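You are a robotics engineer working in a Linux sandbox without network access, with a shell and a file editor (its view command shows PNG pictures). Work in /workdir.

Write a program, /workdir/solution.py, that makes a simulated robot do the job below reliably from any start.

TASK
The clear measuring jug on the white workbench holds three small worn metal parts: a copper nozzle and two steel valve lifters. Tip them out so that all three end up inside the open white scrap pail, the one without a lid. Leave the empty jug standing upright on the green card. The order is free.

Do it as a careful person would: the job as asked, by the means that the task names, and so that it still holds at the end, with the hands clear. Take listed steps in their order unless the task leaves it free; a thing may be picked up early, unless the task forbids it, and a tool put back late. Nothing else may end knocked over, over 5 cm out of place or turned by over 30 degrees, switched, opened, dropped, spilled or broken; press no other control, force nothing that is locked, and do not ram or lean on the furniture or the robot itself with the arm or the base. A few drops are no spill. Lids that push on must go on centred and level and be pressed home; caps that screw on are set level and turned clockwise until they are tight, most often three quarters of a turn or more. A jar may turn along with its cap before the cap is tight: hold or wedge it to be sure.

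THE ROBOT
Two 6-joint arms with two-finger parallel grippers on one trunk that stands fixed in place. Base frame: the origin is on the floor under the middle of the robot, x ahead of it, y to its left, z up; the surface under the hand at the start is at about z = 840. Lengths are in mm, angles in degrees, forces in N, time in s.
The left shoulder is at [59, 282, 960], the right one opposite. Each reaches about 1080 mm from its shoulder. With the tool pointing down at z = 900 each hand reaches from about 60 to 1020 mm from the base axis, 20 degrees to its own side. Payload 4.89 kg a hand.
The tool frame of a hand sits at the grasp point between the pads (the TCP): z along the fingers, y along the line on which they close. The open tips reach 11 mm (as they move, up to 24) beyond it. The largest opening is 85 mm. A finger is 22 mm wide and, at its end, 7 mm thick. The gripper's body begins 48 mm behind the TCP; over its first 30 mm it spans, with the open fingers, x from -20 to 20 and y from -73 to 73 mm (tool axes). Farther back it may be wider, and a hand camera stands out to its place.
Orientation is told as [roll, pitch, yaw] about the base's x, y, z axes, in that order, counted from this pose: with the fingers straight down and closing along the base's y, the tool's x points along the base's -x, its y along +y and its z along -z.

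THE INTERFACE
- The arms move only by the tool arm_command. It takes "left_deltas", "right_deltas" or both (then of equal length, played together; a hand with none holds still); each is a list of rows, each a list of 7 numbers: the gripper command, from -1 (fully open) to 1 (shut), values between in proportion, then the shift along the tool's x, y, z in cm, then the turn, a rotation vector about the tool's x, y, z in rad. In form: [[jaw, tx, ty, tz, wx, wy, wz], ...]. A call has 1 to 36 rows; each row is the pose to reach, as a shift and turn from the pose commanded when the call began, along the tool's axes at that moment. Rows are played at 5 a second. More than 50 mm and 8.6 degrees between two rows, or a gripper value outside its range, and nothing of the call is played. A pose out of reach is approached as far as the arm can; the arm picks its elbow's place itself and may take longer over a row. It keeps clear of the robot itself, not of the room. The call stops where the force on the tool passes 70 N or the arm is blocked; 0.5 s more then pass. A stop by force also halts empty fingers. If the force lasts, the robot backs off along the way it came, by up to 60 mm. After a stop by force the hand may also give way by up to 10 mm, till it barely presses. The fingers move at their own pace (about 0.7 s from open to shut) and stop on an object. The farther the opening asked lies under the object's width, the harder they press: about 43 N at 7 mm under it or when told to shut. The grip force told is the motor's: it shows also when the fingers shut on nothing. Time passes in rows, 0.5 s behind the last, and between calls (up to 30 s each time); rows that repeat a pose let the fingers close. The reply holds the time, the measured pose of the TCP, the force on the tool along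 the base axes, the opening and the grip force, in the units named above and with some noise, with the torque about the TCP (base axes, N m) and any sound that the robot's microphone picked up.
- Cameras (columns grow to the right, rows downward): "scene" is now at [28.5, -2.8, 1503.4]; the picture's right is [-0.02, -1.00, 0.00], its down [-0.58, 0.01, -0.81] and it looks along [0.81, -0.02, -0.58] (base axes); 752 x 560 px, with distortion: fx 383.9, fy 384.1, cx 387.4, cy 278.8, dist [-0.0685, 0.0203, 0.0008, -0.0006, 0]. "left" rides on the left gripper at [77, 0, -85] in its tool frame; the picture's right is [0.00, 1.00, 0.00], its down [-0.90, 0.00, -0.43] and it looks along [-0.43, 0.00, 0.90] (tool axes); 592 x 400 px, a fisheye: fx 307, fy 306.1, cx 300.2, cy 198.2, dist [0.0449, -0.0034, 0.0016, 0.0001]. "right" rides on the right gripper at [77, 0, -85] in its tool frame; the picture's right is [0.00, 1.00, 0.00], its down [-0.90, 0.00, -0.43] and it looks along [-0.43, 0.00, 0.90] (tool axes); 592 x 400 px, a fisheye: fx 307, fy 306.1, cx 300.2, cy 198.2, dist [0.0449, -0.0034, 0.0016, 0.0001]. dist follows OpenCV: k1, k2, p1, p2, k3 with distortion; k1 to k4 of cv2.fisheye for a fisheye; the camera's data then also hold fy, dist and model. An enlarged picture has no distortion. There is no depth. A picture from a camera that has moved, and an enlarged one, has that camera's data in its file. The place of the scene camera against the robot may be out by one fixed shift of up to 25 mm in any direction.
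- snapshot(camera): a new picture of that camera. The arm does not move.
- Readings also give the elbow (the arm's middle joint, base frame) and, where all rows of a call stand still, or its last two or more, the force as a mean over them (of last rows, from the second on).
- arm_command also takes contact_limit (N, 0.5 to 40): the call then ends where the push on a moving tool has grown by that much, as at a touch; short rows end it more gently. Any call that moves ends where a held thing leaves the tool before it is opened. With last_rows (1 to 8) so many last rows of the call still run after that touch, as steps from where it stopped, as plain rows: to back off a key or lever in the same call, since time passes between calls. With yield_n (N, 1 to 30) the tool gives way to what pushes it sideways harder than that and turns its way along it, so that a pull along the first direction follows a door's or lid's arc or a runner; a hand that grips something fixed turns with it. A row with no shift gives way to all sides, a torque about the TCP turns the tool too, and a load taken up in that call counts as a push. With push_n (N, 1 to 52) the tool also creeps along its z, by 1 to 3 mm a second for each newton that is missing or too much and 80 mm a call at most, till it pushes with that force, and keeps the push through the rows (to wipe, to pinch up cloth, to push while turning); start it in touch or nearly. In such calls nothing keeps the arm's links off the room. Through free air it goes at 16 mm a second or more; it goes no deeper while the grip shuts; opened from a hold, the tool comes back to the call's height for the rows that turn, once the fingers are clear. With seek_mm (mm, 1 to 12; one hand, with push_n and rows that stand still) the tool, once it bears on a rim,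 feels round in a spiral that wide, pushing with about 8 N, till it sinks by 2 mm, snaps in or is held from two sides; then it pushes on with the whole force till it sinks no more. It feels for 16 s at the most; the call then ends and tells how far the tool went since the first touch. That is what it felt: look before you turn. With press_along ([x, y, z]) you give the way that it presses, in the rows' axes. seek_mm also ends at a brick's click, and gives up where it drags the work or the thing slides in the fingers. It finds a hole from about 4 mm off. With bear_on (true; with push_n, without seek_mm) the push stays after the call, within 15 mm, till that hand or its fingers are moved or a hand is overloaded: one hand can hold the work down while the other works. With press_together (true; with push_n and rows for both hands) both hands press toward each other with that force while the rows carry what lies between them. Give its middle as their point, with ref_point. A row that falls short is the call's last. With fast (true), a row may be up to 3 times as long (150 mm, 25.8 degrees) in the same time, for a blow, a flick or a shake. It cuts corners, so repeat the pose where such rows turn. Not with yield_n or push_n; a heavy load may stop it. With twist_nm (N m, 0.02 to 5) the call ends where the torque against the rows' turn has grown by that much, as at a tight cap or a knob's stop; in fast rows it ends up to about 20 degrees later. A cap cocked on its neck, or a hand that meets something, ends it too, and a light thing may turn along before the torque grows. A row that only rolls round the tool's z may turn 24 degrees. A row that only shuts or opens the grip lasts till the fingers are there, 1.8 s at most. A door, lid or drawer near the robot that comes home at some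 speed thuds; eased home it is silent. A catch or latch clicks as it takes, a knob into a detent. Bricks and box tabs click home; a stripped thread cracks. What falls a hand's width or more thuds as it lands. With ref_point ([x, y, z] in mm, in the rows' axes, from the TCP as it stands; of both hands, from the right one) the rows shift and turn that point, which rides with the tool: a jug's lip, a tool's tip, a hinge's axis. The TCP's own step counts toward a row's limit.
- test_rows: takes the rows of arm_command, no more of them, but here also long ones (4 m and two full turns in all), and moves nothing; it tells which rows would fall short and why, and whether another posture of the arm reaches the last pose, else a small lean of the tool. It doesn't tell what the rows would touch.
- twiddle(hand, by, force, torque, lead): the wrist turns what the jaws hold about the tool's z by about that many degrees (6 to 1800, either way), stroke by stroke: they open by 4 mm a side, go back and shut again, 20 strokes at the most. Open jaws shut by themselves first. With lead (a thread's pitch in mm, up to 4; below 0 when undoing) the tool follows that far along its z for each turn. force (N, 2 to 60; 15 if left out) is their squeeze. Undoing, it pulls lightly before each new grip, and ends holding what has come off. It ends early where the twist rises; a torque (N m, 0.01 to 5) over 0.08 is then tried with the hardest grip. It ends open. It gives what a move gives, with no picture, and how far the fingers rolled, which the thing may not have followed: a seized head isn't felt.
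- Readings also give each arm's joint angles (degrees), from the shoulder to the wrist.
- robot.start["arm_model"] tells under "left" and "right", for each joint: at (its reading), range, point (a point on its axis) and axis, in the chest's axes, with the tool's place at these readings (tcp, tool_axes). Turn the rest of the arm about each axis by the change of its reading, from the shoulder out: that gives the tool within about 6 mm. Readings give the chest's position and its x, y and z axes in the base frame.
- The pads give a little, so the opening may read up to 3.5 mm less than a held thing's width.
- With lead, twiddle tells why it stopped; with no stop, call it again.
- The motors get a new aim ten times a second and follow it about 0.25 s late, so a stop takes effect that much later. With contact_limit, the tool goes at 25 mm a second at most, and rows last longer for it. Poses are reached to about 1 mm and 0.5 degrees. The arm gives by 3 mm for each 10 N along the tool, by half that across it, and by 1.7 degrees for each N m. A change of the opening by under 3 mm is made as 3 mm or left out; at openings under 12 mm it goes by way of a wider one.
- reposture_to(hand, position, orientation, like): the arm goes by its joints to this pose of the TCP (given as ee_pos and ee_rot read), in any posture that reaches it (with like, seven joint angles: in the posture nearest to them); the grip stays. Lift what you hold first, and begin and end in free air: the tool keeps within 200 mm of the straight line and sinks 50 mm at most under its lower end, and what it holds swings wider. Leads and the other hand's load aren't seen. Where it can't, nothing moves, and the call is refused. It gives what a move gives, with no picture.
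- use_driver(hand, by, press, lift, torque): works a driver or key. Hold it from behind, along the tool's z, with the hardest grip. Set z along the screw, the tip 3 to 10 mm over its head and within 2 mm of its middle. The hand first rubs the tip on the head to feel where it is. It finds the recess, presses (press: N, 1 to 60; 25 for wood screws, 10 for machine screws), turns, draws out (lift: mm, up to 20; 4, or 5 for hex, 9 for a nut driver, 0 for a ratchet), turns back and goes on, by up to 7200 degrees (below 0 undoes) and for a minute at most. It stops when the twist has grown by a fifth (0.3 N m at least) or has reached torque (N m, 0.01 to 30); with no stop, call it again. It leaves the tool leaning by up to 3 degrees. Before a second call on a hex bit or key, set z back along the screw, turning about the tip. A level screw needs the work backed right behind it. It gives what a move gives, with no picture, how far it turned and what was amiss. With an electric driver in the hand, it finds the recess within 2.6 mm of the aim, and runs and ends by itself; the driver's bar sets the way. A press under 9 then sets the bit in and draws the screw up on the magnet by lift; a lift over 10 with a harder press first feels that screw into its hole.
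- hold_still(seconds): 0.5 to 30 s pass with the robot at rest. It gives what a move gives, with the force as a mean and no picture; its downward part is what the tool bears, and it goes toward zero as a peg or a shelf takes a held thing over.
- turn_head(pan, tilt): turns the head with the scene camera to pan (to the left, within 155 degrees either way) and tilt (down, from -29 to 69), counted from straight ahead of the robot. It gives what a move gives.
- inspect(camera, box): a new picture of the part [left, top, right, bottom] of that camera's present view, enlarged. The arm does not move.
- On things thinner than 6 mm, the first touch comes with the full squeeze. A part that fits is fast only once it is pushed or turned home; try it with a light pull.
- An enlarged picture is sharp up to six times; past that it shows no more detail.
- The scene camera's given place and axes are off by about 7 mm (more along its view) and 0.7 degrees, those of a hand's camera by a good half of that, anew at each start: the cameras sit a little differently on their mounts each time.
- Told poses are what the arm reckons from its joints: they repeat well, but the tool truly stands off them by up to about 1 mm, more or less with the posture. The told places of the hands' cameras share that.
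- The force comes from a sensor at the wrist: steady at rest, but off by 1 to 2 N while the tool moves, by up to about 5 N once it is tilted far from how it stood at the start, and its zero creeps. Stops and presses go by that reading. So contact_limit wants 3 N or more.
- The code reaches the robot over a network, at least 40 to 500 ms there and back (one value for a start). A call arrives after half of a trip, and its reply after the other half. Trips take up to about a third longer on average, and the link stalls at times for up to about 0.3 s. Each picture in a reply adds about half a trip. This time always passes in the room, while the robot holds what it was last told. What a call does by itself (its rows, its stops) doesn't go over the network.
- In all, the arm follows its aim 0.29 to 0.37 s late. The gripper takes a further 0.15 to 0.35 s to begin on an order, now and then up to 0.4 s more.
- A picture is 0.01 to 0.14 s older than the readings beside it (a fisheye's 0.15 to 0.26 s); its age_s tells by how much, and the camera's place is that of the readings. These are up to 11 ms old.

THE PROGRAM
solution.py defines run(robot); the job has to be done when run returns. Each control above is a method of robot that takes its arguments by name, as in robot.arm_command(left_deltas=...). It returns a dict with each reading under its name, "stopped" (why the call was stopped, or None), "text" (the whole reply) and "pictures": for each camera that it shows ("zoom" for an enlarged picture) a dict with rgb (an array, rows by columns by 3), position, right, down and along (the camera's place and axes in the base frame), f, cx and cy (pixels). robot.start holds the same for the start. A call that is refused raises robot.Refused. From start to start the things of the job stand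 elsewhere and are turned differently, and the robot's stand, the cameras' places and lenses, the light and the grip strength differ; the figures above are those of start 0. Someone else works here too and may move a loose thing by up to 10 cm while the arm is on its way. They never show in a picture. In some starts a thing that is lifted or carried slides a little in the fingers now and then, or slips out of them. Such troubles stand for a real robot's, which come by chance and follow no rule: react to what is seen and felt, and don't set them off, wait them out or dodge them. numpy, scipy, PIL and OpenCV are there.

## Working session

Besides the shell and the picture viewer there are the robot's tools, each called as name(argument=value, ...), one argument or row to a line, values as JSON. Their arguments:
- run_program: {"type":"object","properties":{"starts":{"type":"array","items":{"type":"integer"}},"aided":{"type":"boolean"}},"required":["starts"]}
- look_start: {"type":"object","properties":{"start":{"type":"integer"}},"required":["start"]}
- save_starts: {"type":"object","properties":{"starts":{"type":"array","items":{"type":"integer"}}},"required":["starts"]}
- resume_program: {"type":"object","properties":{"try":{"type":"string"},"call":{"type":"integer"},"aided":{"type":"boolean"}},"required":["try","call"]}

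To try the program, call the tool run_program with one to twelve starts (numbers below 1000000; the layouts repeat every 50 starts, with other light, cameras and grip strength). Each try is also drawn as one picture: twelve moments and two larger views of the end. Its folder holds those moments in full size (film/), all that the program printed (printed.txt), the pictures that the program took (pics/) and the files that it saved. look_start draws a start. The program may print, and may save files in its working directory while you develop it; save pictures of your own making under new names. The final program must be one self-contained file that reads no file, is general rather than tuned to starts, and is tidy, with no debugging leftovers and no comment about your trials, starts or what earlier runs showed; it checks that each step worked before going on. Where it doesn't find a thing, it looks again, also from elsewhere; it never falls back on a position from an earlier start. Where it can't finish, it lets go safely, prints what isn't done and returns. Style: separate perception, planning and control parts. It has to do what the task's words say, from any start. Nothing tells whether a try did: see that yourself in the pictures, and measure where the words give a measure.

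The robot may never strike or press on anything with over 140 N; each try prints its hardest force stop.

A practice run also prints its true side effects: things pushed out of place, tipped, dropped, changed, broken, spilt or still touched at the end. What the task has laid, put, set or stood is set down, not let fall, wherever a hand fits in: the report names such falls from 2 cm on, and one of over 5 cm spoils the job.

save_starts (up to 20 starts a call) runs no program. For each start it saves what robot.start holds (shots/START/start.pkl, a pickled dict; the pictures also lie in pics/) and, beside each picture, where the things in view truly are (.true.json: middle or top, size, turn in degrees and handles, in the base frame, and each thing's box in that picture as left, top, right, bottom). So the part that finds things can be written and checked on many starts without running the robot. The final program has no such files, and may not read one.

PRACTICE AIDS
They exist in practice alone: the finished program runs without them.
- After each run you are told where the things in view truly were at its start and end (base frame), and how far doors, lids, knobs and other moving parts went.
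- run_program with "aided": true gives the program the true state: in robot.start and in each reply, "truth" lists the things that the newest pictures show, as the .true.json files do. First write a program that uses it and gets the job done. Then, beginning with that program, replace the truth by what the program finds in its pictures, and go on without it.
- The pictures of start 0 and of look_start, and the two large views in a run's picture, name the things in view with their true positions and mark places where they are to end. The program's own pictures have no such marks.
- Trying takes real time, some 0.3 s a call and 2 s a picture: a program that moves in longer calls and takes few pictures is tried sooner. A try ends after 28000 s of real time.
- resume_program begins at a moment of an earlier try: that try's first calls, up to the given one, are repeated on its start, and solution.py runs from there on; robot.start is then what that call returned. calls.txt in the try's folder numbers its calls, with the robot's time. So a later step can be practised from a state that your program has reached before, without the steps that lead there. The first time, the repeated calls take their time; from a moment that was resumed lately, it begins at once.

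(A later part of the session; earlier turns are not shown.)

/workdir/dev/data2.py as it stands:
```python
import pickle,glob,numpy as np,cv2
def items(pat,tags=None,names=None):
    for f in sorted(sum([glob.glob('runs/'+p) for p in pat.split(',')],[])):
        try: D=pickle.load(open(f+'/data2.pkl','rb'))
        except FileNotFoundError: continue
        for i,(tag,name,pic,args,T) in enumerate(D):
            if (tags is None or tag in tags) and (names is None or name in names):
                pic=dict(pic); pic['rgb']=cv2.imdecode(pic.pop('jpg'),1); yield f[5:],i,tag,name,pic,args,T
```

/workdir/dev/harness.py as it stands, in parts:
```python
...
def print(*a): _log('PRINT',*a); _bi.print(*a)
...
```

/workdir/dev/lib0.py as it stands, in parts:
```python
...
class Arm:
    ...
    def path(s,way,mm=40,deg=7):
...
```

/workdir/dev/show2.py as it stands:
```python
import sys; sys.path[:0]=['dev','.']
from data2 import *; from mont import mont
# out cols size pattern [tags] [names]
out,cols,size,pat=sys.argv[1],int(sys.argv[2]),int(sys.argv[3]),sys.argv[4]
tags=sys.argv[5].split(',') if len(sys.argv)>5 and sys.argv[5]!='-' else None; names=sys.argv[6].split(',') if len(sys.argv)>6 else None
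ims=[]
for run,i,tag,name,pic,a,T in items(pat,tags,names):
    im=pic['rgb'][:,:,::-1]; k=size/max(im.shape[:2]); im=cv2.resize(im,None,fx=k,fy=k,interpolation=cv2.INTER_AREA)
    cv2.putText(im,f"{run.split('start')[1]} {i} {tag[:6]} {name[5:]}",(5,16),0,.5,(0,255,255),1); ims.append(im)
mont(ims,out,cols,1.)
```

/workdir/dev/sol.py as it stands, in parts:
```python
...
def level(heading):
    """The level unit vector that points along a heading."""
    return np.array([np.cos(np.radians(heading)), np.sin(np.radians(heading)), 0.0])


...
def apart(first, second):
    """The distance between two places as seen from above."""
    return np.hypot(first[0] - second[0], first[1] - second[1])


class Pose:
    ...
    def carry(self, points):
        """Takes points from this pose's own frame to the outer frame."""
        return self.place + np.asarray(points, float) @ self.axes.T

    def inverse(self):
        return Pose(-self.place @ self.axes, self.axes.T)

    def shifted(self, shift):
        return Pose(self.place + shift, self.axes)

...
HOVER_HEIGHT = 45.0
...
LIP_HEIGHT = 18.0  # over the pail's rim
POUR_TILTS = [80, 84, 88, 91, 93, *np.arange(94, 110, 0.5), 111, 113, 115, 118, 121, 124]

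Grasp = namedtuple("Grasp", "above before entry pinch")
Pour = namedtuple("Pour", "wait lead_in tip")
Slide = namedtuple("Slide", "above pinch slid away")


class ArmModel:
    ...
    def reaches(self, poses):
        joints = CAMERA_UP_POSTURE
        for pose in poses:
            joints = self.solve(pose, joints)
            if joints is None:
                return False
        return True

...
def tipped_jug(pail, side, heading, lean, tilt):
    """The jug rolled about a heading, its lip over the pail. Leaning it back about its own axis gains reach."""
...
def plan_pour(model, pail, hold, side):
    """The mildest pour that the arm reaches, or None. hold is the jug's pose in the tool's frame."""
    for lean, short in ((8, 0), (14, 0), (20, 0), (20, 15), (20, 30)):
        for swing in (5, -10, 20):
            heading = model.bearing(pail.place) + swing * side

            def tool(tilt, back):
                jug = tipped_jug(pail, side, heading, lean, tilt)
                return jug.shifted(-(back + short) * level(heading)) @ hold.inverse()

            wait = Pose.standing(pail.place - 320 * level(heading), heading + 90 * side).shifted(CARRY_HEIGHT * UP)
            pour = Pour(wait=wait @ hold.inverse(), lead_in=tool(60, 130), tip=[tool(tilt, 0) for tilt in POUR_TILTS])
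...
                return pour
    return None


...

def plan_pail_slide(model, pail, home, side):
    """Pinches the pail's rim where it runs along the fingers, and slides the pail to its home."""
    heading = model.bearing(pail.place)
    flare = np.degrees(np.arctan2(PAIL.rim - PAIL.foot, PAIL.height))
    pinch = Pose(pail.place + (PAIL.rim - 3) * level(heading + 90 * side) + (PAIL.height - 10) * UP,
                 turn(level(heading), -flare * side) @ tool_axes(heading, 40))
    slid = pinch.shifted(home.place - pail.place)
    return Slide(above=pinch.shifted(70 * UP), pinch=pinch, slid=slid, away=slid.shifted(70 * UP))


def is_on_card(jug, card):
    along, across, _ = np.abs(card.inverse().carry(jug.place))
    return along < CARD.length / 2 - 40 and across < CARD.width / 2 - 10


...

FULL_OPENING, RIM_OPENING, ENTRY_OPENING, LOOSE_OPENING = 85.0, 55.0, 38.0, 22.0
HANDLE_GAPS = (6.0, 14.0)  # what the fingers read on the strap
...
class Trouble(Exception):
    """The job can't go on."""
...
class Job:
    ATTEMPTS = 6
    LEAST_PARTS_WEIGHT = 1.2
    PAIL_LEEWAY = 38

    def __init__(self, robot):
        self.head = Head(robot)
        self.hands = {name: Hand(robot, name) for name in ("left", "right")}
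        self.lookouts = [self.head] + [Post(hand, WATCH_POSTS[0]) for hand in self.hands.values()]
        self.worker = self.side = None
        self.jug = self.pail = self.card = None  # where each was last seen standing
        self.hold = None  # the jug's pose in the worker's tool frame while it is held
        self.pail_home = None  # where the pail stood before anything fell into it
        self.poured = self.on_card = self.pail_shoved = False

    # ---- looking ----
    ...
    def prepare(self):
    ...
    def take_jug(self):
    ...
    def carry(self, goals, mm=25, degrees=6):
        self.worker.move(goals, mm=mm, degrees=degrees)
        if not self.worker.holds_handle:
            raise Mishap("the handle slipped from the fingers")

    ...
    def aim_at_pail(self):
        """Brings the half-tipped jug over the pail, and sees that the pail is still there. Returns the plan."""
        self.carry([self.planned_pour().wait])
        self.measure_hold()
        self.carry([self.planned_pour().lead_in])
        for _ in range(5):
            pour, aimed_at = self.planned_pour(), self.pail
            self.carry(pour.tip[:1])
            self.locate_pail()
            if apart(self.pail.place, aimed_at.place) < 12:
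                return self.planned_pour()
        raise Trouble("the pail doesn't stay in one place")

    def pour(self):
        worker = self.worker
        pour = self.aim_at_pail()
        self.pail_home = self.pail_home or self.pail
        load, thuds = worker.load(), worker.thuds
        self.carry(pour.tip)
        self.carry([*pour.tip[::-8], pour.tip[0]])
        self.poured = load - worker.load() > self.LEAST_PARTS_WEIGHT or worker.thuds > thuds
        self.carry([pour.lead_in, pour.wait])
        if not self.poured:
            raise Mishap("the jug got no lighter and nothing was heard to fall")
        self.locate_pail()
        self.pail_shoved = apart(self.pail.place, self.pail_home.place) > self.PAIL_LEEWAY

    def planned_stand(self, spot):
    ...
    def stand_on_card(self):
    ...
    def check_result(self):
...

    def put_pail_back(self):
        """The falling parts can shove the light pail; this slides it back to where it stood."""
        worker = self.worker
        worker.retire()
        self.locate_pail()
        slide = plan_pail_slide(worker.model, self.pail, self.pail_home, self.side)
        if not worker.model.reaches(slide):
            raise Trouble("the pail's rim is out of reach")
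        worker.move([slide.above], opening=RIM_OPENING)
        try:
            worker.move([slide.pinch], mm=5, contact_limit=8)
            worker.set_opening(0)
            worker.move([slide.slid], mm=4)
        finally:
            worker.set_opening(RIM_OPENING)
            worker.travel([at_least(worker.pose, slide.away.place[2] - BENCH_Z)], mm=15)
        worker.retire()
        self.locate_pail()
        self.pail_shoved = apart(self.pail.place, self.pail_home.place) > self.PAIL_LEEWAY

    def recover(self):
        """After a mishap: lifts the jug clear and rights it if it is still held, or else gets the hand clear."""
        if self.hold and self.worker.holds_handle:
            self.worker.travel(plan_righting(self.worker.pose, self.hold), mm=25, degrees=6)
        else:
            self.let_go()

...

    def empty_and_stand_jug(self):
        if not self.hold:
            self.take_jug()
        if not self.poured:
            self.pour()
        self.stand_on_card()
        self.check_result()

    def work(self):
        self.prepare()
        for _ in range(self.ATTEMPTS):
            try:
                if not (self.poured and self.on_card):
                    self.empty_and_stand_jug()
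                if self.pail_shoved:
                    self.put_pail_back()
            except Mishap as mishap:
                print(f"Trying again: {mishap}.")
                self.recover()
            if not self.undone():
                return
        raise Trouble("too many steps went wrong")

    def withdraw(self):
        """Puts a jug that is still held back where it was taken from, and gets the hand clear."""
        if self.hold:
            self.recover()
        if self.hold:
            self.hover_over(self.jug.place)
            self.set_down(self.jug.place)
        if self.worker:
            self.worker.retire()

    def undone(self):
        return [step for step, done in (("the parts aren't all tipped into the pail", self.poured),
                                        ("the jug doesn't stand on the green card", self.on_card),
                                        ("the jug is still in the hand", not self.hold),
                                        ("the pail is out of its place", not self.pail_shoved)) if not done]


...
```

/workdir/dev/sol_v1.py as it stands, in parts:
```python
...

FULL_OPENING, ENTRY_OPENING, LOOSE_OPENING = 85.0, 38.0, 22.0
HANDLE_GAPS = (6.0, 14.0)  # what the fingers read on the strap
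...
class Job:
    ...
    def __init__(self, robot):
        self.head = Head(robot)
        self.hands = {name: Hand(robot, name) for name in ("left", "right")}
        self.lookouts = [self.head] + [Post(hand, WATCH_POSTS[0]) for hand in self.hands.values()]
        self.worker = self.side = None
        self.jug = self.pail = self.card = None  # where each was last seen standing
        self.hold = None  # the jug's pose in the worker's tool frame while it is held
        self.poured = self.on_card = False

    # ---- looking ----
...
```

resume_program(
  try="013_start27",
  call=44,
  aided=true,
)

```text
start 27: the program ran to its end; ended at 80 s after 86 calls; force stops 0; side effects: jug tipped; jug is still touched; picture: runs/020_start27/film.png
truly, at the start (base frame, mm): torch nozzle middle [749.0, 135.0, 870.0], turned -45.0 degrees; white scrap pail middle [975.0, 29.0, 937.0], turned -117.0 degrees; valve lifter middle [737.0, 183.0, 869.0], turned -45.0 degrees; valve lifter middle [779.0, 169.0, 869.0], turned -45.0 degrees; measuring jug middle [746.0, 173.0, 912.0], turned 135.0 degrees; green parts card middle [596.0, 21.0, 840.0], turned 175.0 degrees
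truly, at the end (base frame, mm): white scrap pail middle [974.0, 27.0, 937.0], turned -117.0 degrees; measuring jug middle [982.0, 117.0, 1155.0], turned -134.0 degrees; green parts card middle [596.0, 21.0, 840.0], turned 175.0 degrees; dented drink can middle [938.0, 245.0, 907.0], turned -82.0 degrees; yellow wire reel middle [1037.0, -214.0, 1026.0], turned -82.0 degrees; cola bottle middle [891.0, 347.0, 992.0], turned -82.0 degrees; white bearing box middle [1051.0, 164.0, 870.0], turned -82.0 degrees; water pump middle [1177.0, 274.0, 885.0], turned 25.0 degrees
```

```bash
cd /workdir; cat runs/020*/log.txt | cut -c1-140
```

```text
shake [-127.  -32.  265. -122.  -15.  255. -126.    6.  256.]
shake [-109.  -32.  259. -104.  -15.  250. -108.    5.  249.]
shake [-98. -32. 257. -93. -15. 248. -98.   6. 246.]
98.0 62.2 0 [-97. -33. 260. -93. -15. 250. -97.   5. 248.] [0. 0.]
99.5 66.1 0 [-96. -31. 260. -92. -14. 251. -95.   5. 249.] [0. 0.]
101.0 69.9 3 [-96. -32. 262. -92. -15. 252. -96.   4. 250.] [0. 0.]
101.5 71.4 0 [-94. -32. 263. -91. -15. 253. -94.   4. 251.] [0. 0.]
103.0 75.1 0 [-93. -34. 263. -90. -16. 254. -94.   3. 252.] [0. 0.]
103.5 76.4 0 [-94. -32. 264. -91. -15. 254. -94.   5. 253.] [0. 0.]
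104.0 77.8 0 [-92. -33. 264. -89. -16. 254. -93.   5. 253.] [0. 0.]
104.5 79.3 0 [ 29. -33.  16.  36.   2.  15.  53.  20.  29.] [ 2. -1.]
[[974.0, 27.0, 937.0]] [975.  29. 840.]
```

```bash
cd /workdir; python3 - <<'E'
import re
s=open('dev/sol.py').read()
def rep(a,b):
    global s
    assert s.count(a)==1,(s.count(a),a); s=s.replace(a,b)
def cut(a,b):
    global s
    i=s.index(a); j=s.index(b,i); s=s[:i]+s[j:]
cut('def plan_pail_slide(','def is_on_card(')
rep('Slide = namedtuple("Slide", "above pinch slid away")\n','')
cut('    def put_pail_back(','    def recover(')
rep("FULL_OPENING, RIM_OPENING, ENTRY_OPENING, LOOSE_OPENING = 85.0, 55.0, 38.0, 22.0","FULL_OPENING, ENTRY_OPENING, LOOSE_OPENING = 85.0, 38.0, 22.0")
rep("    PAIL_LEEWAY = 38\n","")
rep("        self.pail_home = None  # where the pail stood before anything fell into it\n        self.poured = self.on_card = self.pail_shoved = False\n","        self.poured = self.on_card = False\n")
rep("        self.pail_home = self.pail_home or self.pail\n","")
rep("        self.pail_shoved = apart(self.pail.place, self.pail_home.place) > self.PAIL_LEEWAY\n","")
cut('    def empty_and_stand_jug(','    def withdraw(')
rep('    def withdraw(','''    def work(self):
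        self.prepare()
        for _ in range(self.ATTEMPTS):
            try:
                if not self.hold:
                    self.take_jug()
                if not self.poured:
                    self.pour()
                self.stand_on_card()
                return self.check_result()
            except Mishap as mishap:
                print(f"Trying again: {mishap}.")
                self.recover()
        raise Trouble("too many steps went wrong")

    def withdraw(''')
rep('''not self.hold),
                                        ("the pail is out of its place", not self.pail_shoved)) if not done]''','''not self.hold)) if not done]''')
rep('''LIP_SHORT = 36.0  # the parts fly on, so the lip stays this far short of the pail's middle''','''LIP_SHORT = 30.0  # the parts fly on, so the lip stays this far short of the pail's middle''')
rep('''POUR_TILTS = [80, 84, 88, 91, 93, *np.arange(94, 110, 0.5), 111, 113, 115, 118, 121, 124]
''','''SHAKE = 16.0  # half the stroke, along the jug's axis
''')
rep('"wait lead_in tip")','"wait lead_in ready shake drain")')
rep('''            def tool(tilt, back):
                jug = tipped_jug(pail, side, heading, lean, tilt)
                return jug.shifted(-(back + short) * level(heading)) @ hold.inverse()
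''','''            def tool(tilt, back=0, stroke=0):
                jug = tipped_jug(pail, side, heading, lean, tilt)
                return jug.shifted(stroke * jug.axes[:, 2] - (back + short) * level(heading)) @ hold.inverse()
''')
rep('''lead_in=tool(60, 130), tip=[tool(tilt, 0) for tilt in POUR_TILTS])
            if model.reaches([pour.wait, pour.lead_in, *pour.tip[::8], pour.tip[-1]]):''','''lead_in=tool(60, back=130), ready=tool(80),
                        shake=[tool(tilt, stroke=SHAKE * (-1) ** row) for row, tilt in enumerate(np.linspace(95, 99, 68))],
                        drain=[tool(tilt) for tilt in (*range(99, 110), *range(110, 126, 3))])
            if model.reaches([pour.wait, pour.lead_in, pour.ready, *pour.shake[:2], pour.drain[-1]]):''')
rep('''    """The mildest pour that the arm reaches, or None. hold is the jug's pose in the tool's frame."""
''','''    """The mildest pour that the arm reaches, or None. hold is the jug's pose in the tool's frame.

    Parts that slide out by themselves come fast and all at once, which shoves the light pail. So the jug is
    first shaken just past level, where they creep over the lip, and only then tipped steeply.
    """
''')
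rep("self.carry(pour.tip[:1])","self.carry([pour.ready])")
rep('''        self.carry(pour.tip)
        self.carry([*pour.tip[::-8], pour.tip[0]])
''','''        self.carry([*pour.shake, *pour.drain], mm=2.5 * SHAKE)
        self.carry([*pour.drain[::-4], pour.ready])
''')
open('dev/sol.py','w').write(s)
E
cat dev/sol.py dev/harness.py > solution.py; python3 -c "import solution"; rm -f log.txt
```

```text
(no output)
```

run_program(
  starts=[62,63,64,65,66,67,68,69,70,71,72,73],
  aided=true,
)

```text
start 62: the program ran to its end; ended at 139 s after 82 calls; force stops 0; side effects: none; picture: runs/021_start62/film.png
truly, at the start (base frame, mm): torch nozzle middle [750.0, 134.0, 870.0], turned -45.0 degrees; white scrap pail middle [975.0, 28.0, 937.0], turned -117.0 degrees; valve lifter middle [737.0, 182.0, 869.0], turned -45.0 degrees; valve lifter middle [779.0, 168.0, 869.0], turned -45.0 degrees; measuring jug middle [746.0, 173.0, 912.0], turned 135.0 degrees; green parts card middle [536.0, -17.0, 840.0], turned -141.0 degrees
truly, at the end (base frame, mm): white scrap pail middle [970.0, 4.0, 937.0], turned -119.0 degrees; measuring jug middle [538.0, -6.0, 913.0], turned 85.0 degrees; green parts card middle [536.0, -17.0, 840.0], turned -141.0 degrees; black bottle cap middle [892.0, 347.0, 1152.0], turned -82.0 degrees
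Done: the jug stands empty on the card.

start 63: the program ran to its end; ended at 131 s after 72 calls; force stops 0; side effects: none; picture: runs/021_start63/film.png
truly, at the start (base frame, mm): torch nozzle middle [714.0, 170.0, 870.0], turned -45.0 degrees; white scrap pail middle [940.0, 64.0, 937.0], turned -117.0 degrees; valve lifter middle [701.0, 218.0, 869.0], turned -45.0 degrees; valve lifter middle [744.0, 204.0, 869.0], turned -45.0 degrees; measuring jug middle [711.0, 208.0, 912.0], turned 135.0 degrees; green parts card middle [593.0, 58.0, 840.0], turned -72.0 degrees
truly, at the end (base frame, mm): white scrap pail middle [939.0, 63.0, 937.0], turned -117.0 degrees; measuring jug middle [596.0, 74.0, 913.0], turned 84.0 degrees; green parts card middle [593.0, 58.0, 840.0], turned -72.0 degrees; black bottle cap middle [856.0, 382.0, 1152.0], turned -82.0 degrees; cola bottle middle [856.0, 382.0, 992.0], turned -82.0 degrees
truly, parts that move: first aid cabinet door turns from 0 (shut) to 105 (open) degrees: 0 at the start, 0 to 0 on the way, 0 at the end
Done: the jug stands empty on the card.

start 64: the program ran to its end; ended at 108 s after 76 calls; force stops 0; side effects: none; picture: runs/021_start64/film.png
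truly, at the start (base frame, mm): torch nozzle middle [714.0, 170.0, 870.0], turned -45.0 degrees; white scrap pail middle [940.0, 64.0, 937.0], turned -117.0 degrees; valve lifter middle [701.0, 218.0, 869.0], turned -45.0 degrees; valve lifter middle [744.0, 204.0, 869.0], turned -45.0 degrees; measuring jug middle [711.0, 209.0, 912.0], turned 135.0 degrees; green parts card middle [473.0, 38.0, 840.0], turned 66.0 degrees
truly, at the end (base frame, mm): white scrap pail middle [938.0, 59.0, 937.0], turned -116.0 degrees; measuring jug middle [476.0, 45.0, 913.0], turned 76.0 degrees; green parts card middle [473.0, 38.0, 840.0], turned 66.0 degrees; black bottle cap middle [856.0, 382.0, 1152.0], turned -82.0 degrees; cola bottle middle [856.0, 382.0, 992.0], turned -82.0 degrees
truly, parts that move: first aid cabinet door turns from 0 (shut) to 105 (open) degrees: 0 at the start, 0 to 0 on the way, 0 at the end
Done: the jug stands empty on the card.

start 65: the program ran to its end; ended at 125 s after 75 calls; force stops 0; side effects: none; picture: runs/021_start65/film.png
truly, at the start (base frame, mm): torch nozzle middle [749.0, 135.0, 870.0], turned -45.0 degrees; white scrap pail middle [975.0, 29.0, 937.0], turned -117.0 degrees; valve lifter middle [737.0, 183.0, 869.0], turned -45.0 degrees; valve lifter middle [779.0, 169.0, 869.0], turned -45.0 degrees; measuring jug middle [746.0, 173.0, 912.0], turned 135.0 degrees; green parts card middle [655.0, -117.0, 840.0], turned 125.0 degrees
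truly, at the end (base frame, mm): white scrap pail middle [972.0, -4.0, 937.0], turned -111.0 degrees; measuring jug middle [656.0, -111.0, 913.0], turned 73.0 degrees; green parts card middle [655.0, -117.0, 840.0], turned 125.0 degrees; black bottle cap middle [891.0, 347.0, 1152.0], turned -82.0 degrees
Done: the jug stands empty on the card.

start 66: the program ran to its end; ended at 111 s after 72 calls; force stops 0; side effects: none; picture: runs/021_start66/film.png
truly, at the start (base frame, mm): torch nozzle middle [714.0, 170.0, 870.0], turned -45.0 degrees; white scrap pail middle [940.0, 64.0, 937.0], turned -117.0 degrees; valve lifter middle [701.0, 218.0, 869.0], turned -45.0 degrees; valve lifter middle [744.0, 204.0, 869.0], turned -45.0 degrees; measuring jug middle [711.0, 208.0, 912.0], turned 135.0 degrees; green parts card middle [580.0, 76.0, 840.0], turned -87.0 degrees
truly, at the end (base frame, mm): white scrap pail middle [939.0, 63.0, 937.0], turned -117.0 degrees; measuring jug middle [580.0, 85.0, 913.0], turned 83.0 degrees; green parts card middle [580.0, 76.0, 840.0], turned -87.0 degrees; black bottle cap middle [856.0, 382.0, 1152.0], turned -82.0 degrees; cola bottle middle [856.0, 382.0, 992.0], turned -82.0 degrees
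truly, parts that move: first aid cabinet door turns from 0 (shut) to 105 (open) degrees: 0 at the start, 0 to 0 on the way, 0 at the end; engine fan turns from 0 (shut) to 360 (open) degrees: -0 at the start, -0 to -0 on the way, -0 at the end
Done: the jug stands empty on the card.

start 67: the program ran to its end; ended at 108 s after 76 calls; force stops 0; side effects: none; picture: runs/021_start67/film.png
truly, at the start (base frame, mm): torch nozzle middle [749.0, 205.0, 870.0], turned -45.0 degrees; white scrap pail middle [975.0, 99.0, 937.0], turned -117.0 degrees; valve lifter middle [737.0, 253.0, 869.0], turned -45.0 degrees; valve lifter middle [779.0, 239.0, 869.0], turned -45.0 degrees; measuring jug middle [746.0, 244.0, 912.0], turned 135.0 degrees; green parts card middle [534.0, 41.0, 840.0], turned -158.0 degrees
truly, at the end (base frame, mm): white scrap pail middle [976.0, 91.0, 937.0], turned -119.0 degrees; measuring jug middle [537.0, 45.0, 913.0], turned 76.0 degrees; green parts card middle [534.0, 41.0, 840.0], turned -158.0 degrees; black bottle cap middle [891.0, 418.0, 1152.0], turned -82.0 degrees
truly, parts that move: first aid cabinet door turns from 0 (shut) to 105 (open) degrees: 0 at the start, 0 to 0 on the way, 0 at the end; engine fan turns from 0 (shut) to 360 (open) degrees: -0 at the start, -0 to -0 on the way, -0 at the end
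Done: the jug stands empty on the card.

start 68: the program ran to its end; ended at 114 s after 72 calls; force stops 0; side effects: none; picture: runs/021_start68/film.png
truly, at the start (base frame, mm): torch nozzle middle [714.0, 170.0, 870.0], turned -45.0 degrees; white scrap pail middle [940.0, 64.0, 937.0], turned -117.0 degrees; valve lifter middle [701.0, 218.0, 869.0], turned -45.0 degrees; valve lifter middle [744.0, 204.0, 869.0], turned -45.0 degrees; measuring jug middle [711.0, 208.0, 912.0], turned 135.0 degrees; green parts card middle [731.0, 11.0, 840.0], turned -53.0 degrees; black bottle cap middle [856.0, 382.0, 1152.0], turned -82.0 degrees
truly, at the end (base frame, mm): white scrap pail middle [945.0, 64.0, 937.0], turned -116.0 degrees; measuring jug middle [738.0, 25.0, 913.0], turned 82.0 degrees; green parts card middle [731.0, 11.0, 840.0], turned -53.0 degrees; black bottle cap middle [856.0, 382.0, 1152.0], turned -82.0 degrees; cola bottle middle [856.0, 382.0, 992.0], turned -82.0 degrees
truly, parts that move: first aid cabinet door turns from 0 (shut) to 105 (open) degrees: 0 at the start, 0 to 0 on the way, 0 at the end; engine fan turns from 0 (shut) to 360 (open) degrees: -0 at the start, -0 to -0 on the way, -0 at the end
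Done: the jug stands empty on the card.

start 69: the program ran to its end; ended at 145 s after 76 calls; force stops 0; side effects: none; picture: runs/021_start69/film.png
truly, at the start (base frame, mm): torch nozzle middle [714.0, 170.0, 870.0], turned -45.0 degrees; white scrap pail middle [940.0, 64.0, 937.0], turned -117.0 degrees; valve lifter middle [701.0, 218.0, 869.0], turned -45.0 degrees; valve lifter middle [744.0, 204.0, 869.0], turned -45.0 degrees; measuring jug middle [711.0, 209.0, 912.0], turned 135.0 degrees; green parts card middle [570.0, 16.0, 840.0], turned 102.0 degrees
truly, at the end (base frame, mm): white scrap pail middle [938.0, 43.0, 937.0], turned -116.0 degrees; measuring jug middle [574.0, 28.0, 913.0], turned 78.0 degrees; green parts card middle [570.0, 16.0, 840.0], turned 102.0 degrees; black bottle cap middle [856.0, 382.0, 1152.0], turned -82.0 degrees; cola bottle middle [856.0, 382.0, 992.0], turned -82.0 degrees
truly, parts that move: first aid cabinet door turns from 0 (shut) to 105 (open) degrees: 0 at the start, 0 to 0 on the way, 0 at the end
Done: the jug stands empty on the card.

start 70: the program ran to its end; ended at 109 s after 79 calls; force stops 0; side effects: none; picture: runs/021_start70/film.png
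truly, at the start (base frame, mm): torch nozzle middle [750.0, 205.0, 870.0], turned -45.0 degrees; white scrap pail middle [975.0, 99.0, 937.0], turned -117.0 degrees; valve lifter middle [737.0, 253.0, 869.0], turned -45.0 degrees; valve lifter middle [779.0, 239.0, 869.0], turned -45.0 degrees; measuring jug middle [746.0, 244.0, 912.0], turned 135.0 degrees; green parts card middle [685.0, -46.0, 840.0], turned 15.0 degrees
truly, at the end (base frame, mm): white scrap pail middle [957.0, 62.0, 937.0], turned -108.0 degrees; measuring jug middle [685.0, -40.0, 913.0], turned 78.0 degrees; green parts card middle [685.0, -46.0, 840.0], turned 15.0 degrees; black bottle cap middle [892.0, 417.0, 1152.0], turned -82.0 degrees
truly, parts that move: first aid cabinet door turns from 0 (shut) to 105 (open) degrees: 0 at the start, 0 to 0 on the way, 0 at the end; engine fan turns from 0 (shut) to 360 (open) degrees: -0 at the start, -0 to -0 on the way, -0 at the end
Done: the jug stands empty on the card.

start 71: the program ran to its end; ended at 114 s after 76 calls; force stops 0; side effects: none; picture: runs/021_start71/film.png
truly, at the start (base frame, mm): torch nozzle middle [714.0, 170.0, 870.0], turned -45.0 degrees; white scrap pail middle [940.0, 64.0, 937.0], turned -117.0 degrees; valve lifter middle [701.0, 218.0, 869.0], turned -45.0 degrees; valve lifter middle [744.0, 204.0, 869.0], turned -45.0 degrees; measuring jug middle [711.0, 208.0, 912.0], turned 135.0 degrees; green parts card middle [618.0, 20.0, 840.0], turned -153.0 degrees
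truly, at the end (base frame, mm): white scrap pail middle [931.0, 40.0, 937.0], turned -116.0 degrees; measuring jug middle [616.0, 27.0, 913.0], turned 80.0 degrees; green parts card middle [618.0, 20.0, 840.0], turned -153.0 degrees; black bottle cap middle [856.0, 382.0, 1152.0], turned -82.0 degrees; cola bottle middle [856.0, 382.0, 992.0], turned -82.0 degrees
truly, parts that move: first aid cabinet door turns from 0 (shut) to 105 (open) degrees: 0 at the start, 0 to 0 on the way, 0 at the end; engine fan turns from 0 (shut) to 360 (open) degrees: -0 at the start, -0 to -0 on the way, -0 at the end
Done: the jug stands empty on the card.

start 72: the program ran to its end; ended at 123 s after 79 calls; force stops 0; side effects: none; picture: runs/021_start72/film.png
truly, at the start (base frame, mm): torch nozzle middle [749.0, 135.0, 870.0], turned -45.0 degrees; white scrap pail middle [975.0, 29.0, 937.0], turned -117.0 degrees; valve lifter middle [737.0, 183.0, 869.0], turned -45.0 degrees; valve lifter middle [779.0, 169.0, 869.0], turned -45.0 degrees; measuring jug middle [746.0, 173.0, 912.0], turned 135.0 degrees; green parts card middle [553.0, 13.0, 840.0], turned -87.0 degrees
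truly, at the end (base frame, mm): white scrap pail middle [966.0, -12.0, 937.0], turned -111.0 degrees; measuring jug middle [559.0, 24.0, 913.0], turned 78.0 degrees; green parts card middle [553.0, 13.0, 840.0], turned -87.0 degrees; black bottle cap middle [891.0, 347.0, 1152.0], turned -82.0 degrees
truly, parts that move: engine fan turns from 0 (shut) to 360 (open) degrees: -0 at the start, -0 to -0 on the way, -0 at the end
Done: the jug stands empty on the card.

start 73: the program ran to its end; ended at 113 s after 72 calls; force stops 0; side effects: none; picture: runs/021_start73/film.png
truly, at the start (base frame, mm): torch nozzle middle [714.0, 170.0, 870.0], turned -45.0 degrees; white scrap pail middle [940.0, 64.0, 937.0], turned -117.0 degrees; valve lifter middle [701.0, 218.0, 869.0], turned -45.0 degrees; valve lifter middle [744.0, 204.0, 869.0], turned -45.0 degrees; measuring jug middle [711.0, 208.0, 912.0], turned 135.0 degrees; green parts card middle [549.0, -38.0, 840.0], turned -156.0 degrees
truly, at the end (base frame, mm): white scrap pail middle [939.0, 59.0, 937.0], turned -117.0 degrees; measuring jug middle [551.0, -32.0, 913.0], turned 73.0 degrees; green parts card middle [549.0, -38.0, 840.0], turned -156.0 degrees; black bottle cap middle [856.0, 382.0, 1152.0], turned -82.0 degrees; cola bottle middle [856.0, 382.0, 992.0], turned -82.0 degrees
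truly, parts that move: first aid cabinet door turns from 0 (shut) to 105 (open) degrees: 0 at the start, 0 to 0 on the way, 0 at the end; engine fan turns from 0 (shut) to 360 (open) degrees: -0 at the start, -0 to -0 on the way, -0 at the end
Done: the jug stands empty on the card.
```

```bash
cd /workdir; python3 dev/sum2.py '021_*'; for d in runs/021_*; do echo $(grep -h -E "heard|darkness" $d/log.txt | sed 's/.. arm_command//'); done
```

```text
021_start62 dW [2.7] dT -0.03 shove [ -5. -24.] 25 axis [2. 3.] box [-8. -7.] tilt 0 min [0.65, 0.75, 0.46, 0.34] [] []
021_start63 dW [1.8] dT -0.08 shove [0. 0.] 0 axis [-1.  2.] box [-14.   8.] tilt 0 min [0.67, 0.73, 0.44, 0.33] [] []
021_start64 dW [2.5] dT -0.08 shove [-2. -5.] 5 axis [-7. -2.] box [8. 0.] tilt 0 min [0.7, 0.71, 0.44, 0.28] [] []
021_start65 dW [2.1] dT -0.06 shove [ -3. -33.] 33 axis [-5.  7.] box [ 4. -4.] tilt 0 min [0.61, 0.79, 0.44, 0.27] [] []
021_start66 dW [2.7] dT -0.06 shove [0. 0.] 0 axis [ 5. -2.] box [-9.  0.] tilt 0 min [0.68, 0.7, 0.42, 0.32] [] []
021_start67 dW [2.3] dT -0.05 shove [ 1. -8.] 8 axis [4. 9.] box [-4. -3.] tilt 0 min [0.67, 0.65, 0.49, 0.33] [] []
021_start68 dW [2.8] dT -0.04 shove [5. 0.] 5 axis [3. 4.] box [-7. 14.] tilt 0 min [0.67, 0.74, 0.43, 0.32] [] []
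021_start69 dW [2.] dT -0.09 shove [ -2. -21.] 21 axis [-2. -1.] box [11. -6.] tilt 0 min [0.68, 0.75, 0.44, 0.33] [] []
021_start70 dW [2.7] dT -0.05 shove [-18. -37.] 41 axis [-5. -7.] box [2. 6.] tilt 0 min [0.66, 0.68, 0.51, 0.34] [] []
021_start71 dW [2.4] dT -0.09 shove [ -9. -24.] 26 axis [7. 4.] box [-1. -7.] tilt 0 min [0.68, 0.72, 0.46, 0.31] [] []
021_start72 dW [1.8] dT -0.08 shove [ -9. -41.] 42 axis [3. 3.] box [-11.   7.] tilt 0 min [0.62, 0.74, 0.46, 0.31] [] []
021_start73 dW [2.4] dT -0.06 shove [-1. -5.] 5 axis [5. 6.] box [-4. -5.] tilt 0 min [0.66, 0.76, 0.42, 0.31] [] []
shove mean 17.6 max 42 [ 0.  0.  5.  5.  5.  8. 21. 25. 26. 33. 41. 42.]
t 77.9 ['heard: thud, thud, thud'] darkness 0.17
t 73.3 ['heard: thud'] darkness 0.27
t 59.6 ['heard: thud, thud'] darkness 0.35
t 67.6 ['heard: thud, thud'] darkness 0.16
t 62.2 ['heard: thud, thud, thud'] darkness 0.22
t 58.5 ['heard: thud, thud, thud'] darkness 0.37
t 62.0 ['heard: thud, thud'] darkness 0.23
t 82.6 ['heard: thud, thud'] darkness 0.26
t 58.5 ['heard: thud'] darkness 0.16
t 63.2 ['heard: thud, thud'] darkness 0.21
t 67.5 ['heard: thud'] darkness 0.25
t 60.1 ['heard: thud, thud, thud'] darkness 0.15
```

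```bash
cd /workdir; for d in runs/021_*; do t0=$(grep " load " $d/log.txt | head -1 | awk '{print $NF}'); t1=$(grep heard $d/log.txt | awk '{print $4}'); echo $d $(python3 -c "print(round($t1-$t0,1))") $(grep -h MOVED $d/log.txt | cut -c28-) $(grep -h -m1 " load " $d/log.txt | cut -c14-60) $(grep -B3 -m1 " load " $d/log.txt | grep find_pail | tail -1 | cut -c30-60); done; sed -n 36,56p runs/021_start72/calls.txt | tr '\n' ';'
```

```text
runs/021_start62 8.5 [975.0, 28.0, 937.0] [970.0, 4.0, 937.0] -117.0 -119.0 gap 9.6 25.9 [960.7, 147.5, 1203.7] F [-0.6, 3. err [-8. -1.] z 6.0 (0.2s)
runs/021_start63 8.2 gap 9.6 21.7 [936.4, 182.8, 1203.1] F [0.4, -0. err [-2. 1.] z 9.0 (0.2s)
runs/021_start64 7.9 [940.0, 64.0, 937.0] [938.0, 59.0, 937.0] -117.0 -116.0 gap 9.6 33.6 [931.6, 169.6, 1207.3] F [-2.8, 0. err [ -7. -13.] z 12.0 (0.2s)
runs/021_start65 9.1 [975.0, 29.0, 937.0] [972.0, -4.0, 937.0] -117.0 -111.0 gap 9.6 43.4 [971.0, 139.6, 1207.8] F [-2.2, -0 err [-8. -4.] z 3.0 (0.2s)
runs/021_start66 8.0 gap 9.5 33.8 [937.6, 193.9, 1206.6] F [-0.6, 0 err [-11. 0.] z 4.5 (0.2s)
runs/021_start67 8.0 [975.0, 99.0, 937.0] [976.0, 91.0, 937.0] -117.0 -119.0 gap 9.4 26.2 [974.3, 214.3, 1208.7] F [1.3, -1. err [-4. 1.] z 0.0 (0.2s)
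runs/021_start68 9.0 [940.0, 64.0, 937.0] [945.0, 64.0, 937.0] -117.0 -116.0 gap 9.4 24.7 [932.7, 198.0, 1206.3] F [0.3, -0. err [2. 3.] z 6.0 (0.2s)
runs/021_start69 8.5 [940.0, 64.0, 937.0] [938.0, 43.0, 937.0] -117.0 -116.0 gap 9.7 43.9 [935.0, 180.3, 1208.0] F [0.0, -0. err [-5. 1.] z 6.0 (0.2s)
runs/021_start70 7.9 [975.0, 99.0, 937.0] [957.0, 62.0, 937.0] -117.0 -108.0 gap 9.6 19.6 [966.5, 213.0, 1207.0] F [-1.3, -0 err [-4. -3.] z 1.5 (0.2s)
runs/021_start71 8.0 [940.0, 64.0, 937.0] [931.0, 40.0, 937.0] -117.0 -116.0 gap 9.7 21.9 [939.9, 178.5, 1208.9] F [0.3, 2.1 err [-6. -1.] z 0.0 (0.2s)
runs/021_start72 8.2 [975.0, 29.0, 937.0] [966.0, -12.0, 937.0] -117.0 -111.0 gap 9.6 30.8 [978.5, 143.1, 1206.7] F [1.3, 0.4 err [-4. -6.] z 7.5 (0.2s)
runs/021_start73 8.3 [940.0, 64.0, 937.0] [939.0, 59.0, 937.0] -117.0 -117.0 gap 9.7 28.3 [937.7, 188.8, 1206.8] F [0.8, 0.5 err [-2. -4.] z 0.0 (0.2s)
36 46.8 s inspect;37 50.1 s arm_command;38 52.2 s arm_command;39 53.9 s arm_command;40 54.1 s snapshot;41 54.4 s inspect;42 55.8 s arm_command;43 56.8 s arm_command;44 57.0 s snapshot;45 57.3 s inspect;46 59.3 s hold_still;47 67.5 s arm_command;48 75.5 s arm_command;49 79.4 s arm_command;50 82.5 s arm_command;51 84.2 s hold_still;52 88.4 s arm_command;53 89.5 s arm_command;54 89.8 s snapshot;55 90.0 s inspect;56 91.4 s arm_command;
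```

```bash
cd /workdir; python3 - <<'E'
import sys; sys.path[:0]=['dev','.']
from data2 import *
for pat in ('021_start70','021_start72','021_start69','016_start55'):
    I=list(items(pat)); T=I[-1][-1]; p0=np.array(I[0][-1]['white scrap pail']['centre']); print(pat,p0)
    for t in T.values():
        d=np.array(t['centre'])-p0
        if np.hypot(*d[:2])<380 and (pat.endswith('70') or d[1]<-100): print('  ',t['name'],d[:2],t['size'],t['yaw'],t['foot_top_z'])
E
python3 dev/show2.py v/pl.png 3 450 '021_start7[02]' pour find_pail
```

```text
021_start70 [975.  99. 937.]
   torch nozzle [-25. -25.] [18.0, 17.0, 52.0] -69.0 [843.0, 861.0]
   white scrap pail [-18. -37.] [200.0, 190.0, 195.0] -108.0 [840.0, 1035.0]
   valve lifter [ 25. -48.] [21.0, 20.0, 50.0] -147.0 [840.0, 866.0]
   measuring jug [-290. -139.] [173.0, 120.0, 145.0] 78.0 [841.0, 986.0]
   green parts card [-290. -145.] [200.0, 60.0, 1.0] 15.0 [840.0, 841.0]
   black bottle cap [-83. 318.] [31.0, 31.0, 16.0] -82.0 [1144.0, 1160.0]
   cola bottle [-83. 318.] [108.0, 108.0, 304.0] -82.0 [840.0, 1144.0]
   dented drink can [-37. 216.] [70.0, 67.0, 133.0] -82.0 [840.0, 973.0]
   white bearing box [ 76. 135.] [130.0, 60.0, 60.0] -82.0 [840.0, 900.0]
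   water pump [202. 245.] [173.0, 129.0, 90.0] 25.0 [840.0, 930.0]
   yellow wire reel [  62. -243.] [88.0, 88.0, 72.0] -82.0 [990.0, 1062.0]
   small fuel tank [  48. -307.] [340.0, 157.0, 270.0] -45.0 [840.0, 1110.0]
   intake manifold [234. -23.] [463.0, 357.0, 350.0] 45.0 [840.0, 1190.0]
021_start72 [975.  29. 937.]
   yellow wire reel [  62. -243.] [88.0, 88.0, 72.0] -82.0 [990.0, 1062.0]
   small fuel tank [  48. -307.] [340.0, 157.0, 270.0] -45.0 [840.0, 1110.0]
021_start69 [940.  64. 937.]
   yellow wire reel [  62. -243.] [88.0, 88.0, 72.0] -82.0 [990.0, 1062.0]
   small fuel tank [  47. -307.] [340.0, 157.0, 270.0] -45.0 [840.0, 1110.0]
016_start55 [1011.   64.  937.]
   yellow wire reel [  62. -242.] [88.0, 88.0, 72.0] -82.0 [990.0, 1062.0]
   small fuel tank [  47. -307.] [340.0, 157.0, 270.0] -45.0 [840.0, 1110.0]
```

View /workdir/v/pl.png

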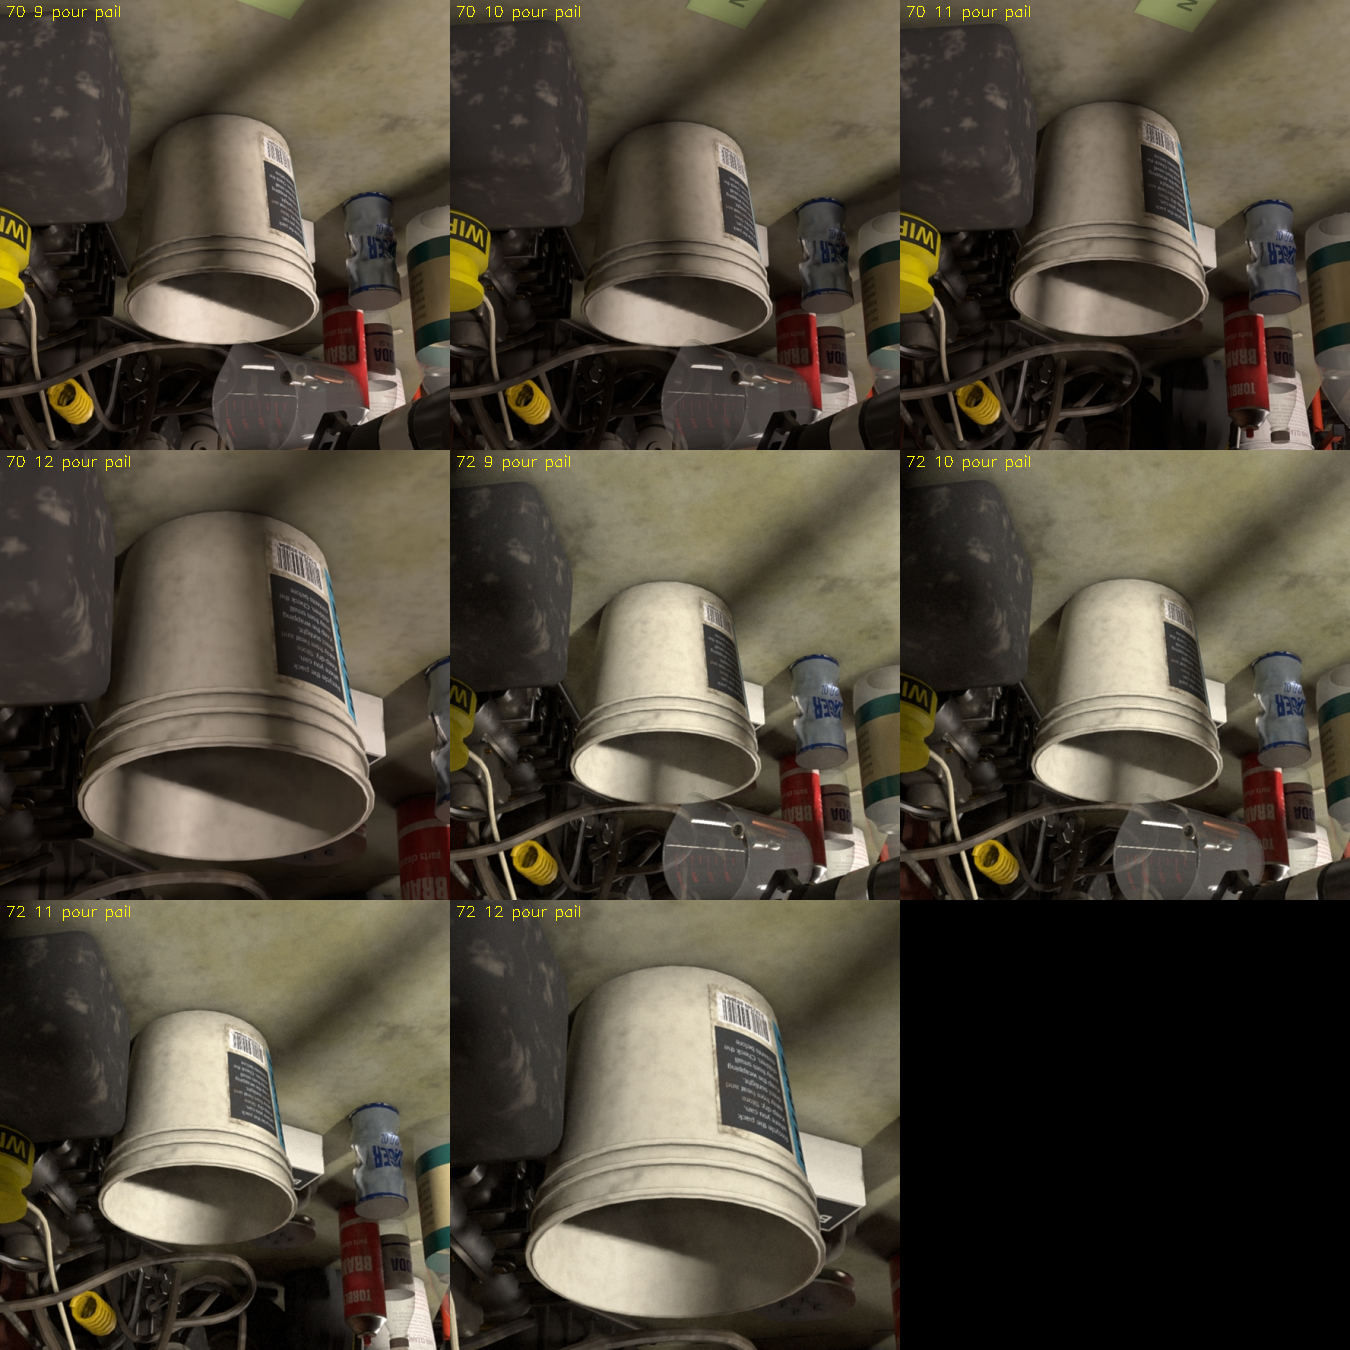

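```bash
cd /workdir; (cat dev/sol.py dev/harness.py; echo "LIP_SHORT=0.") > solution.py
```

```text
(no output)
```

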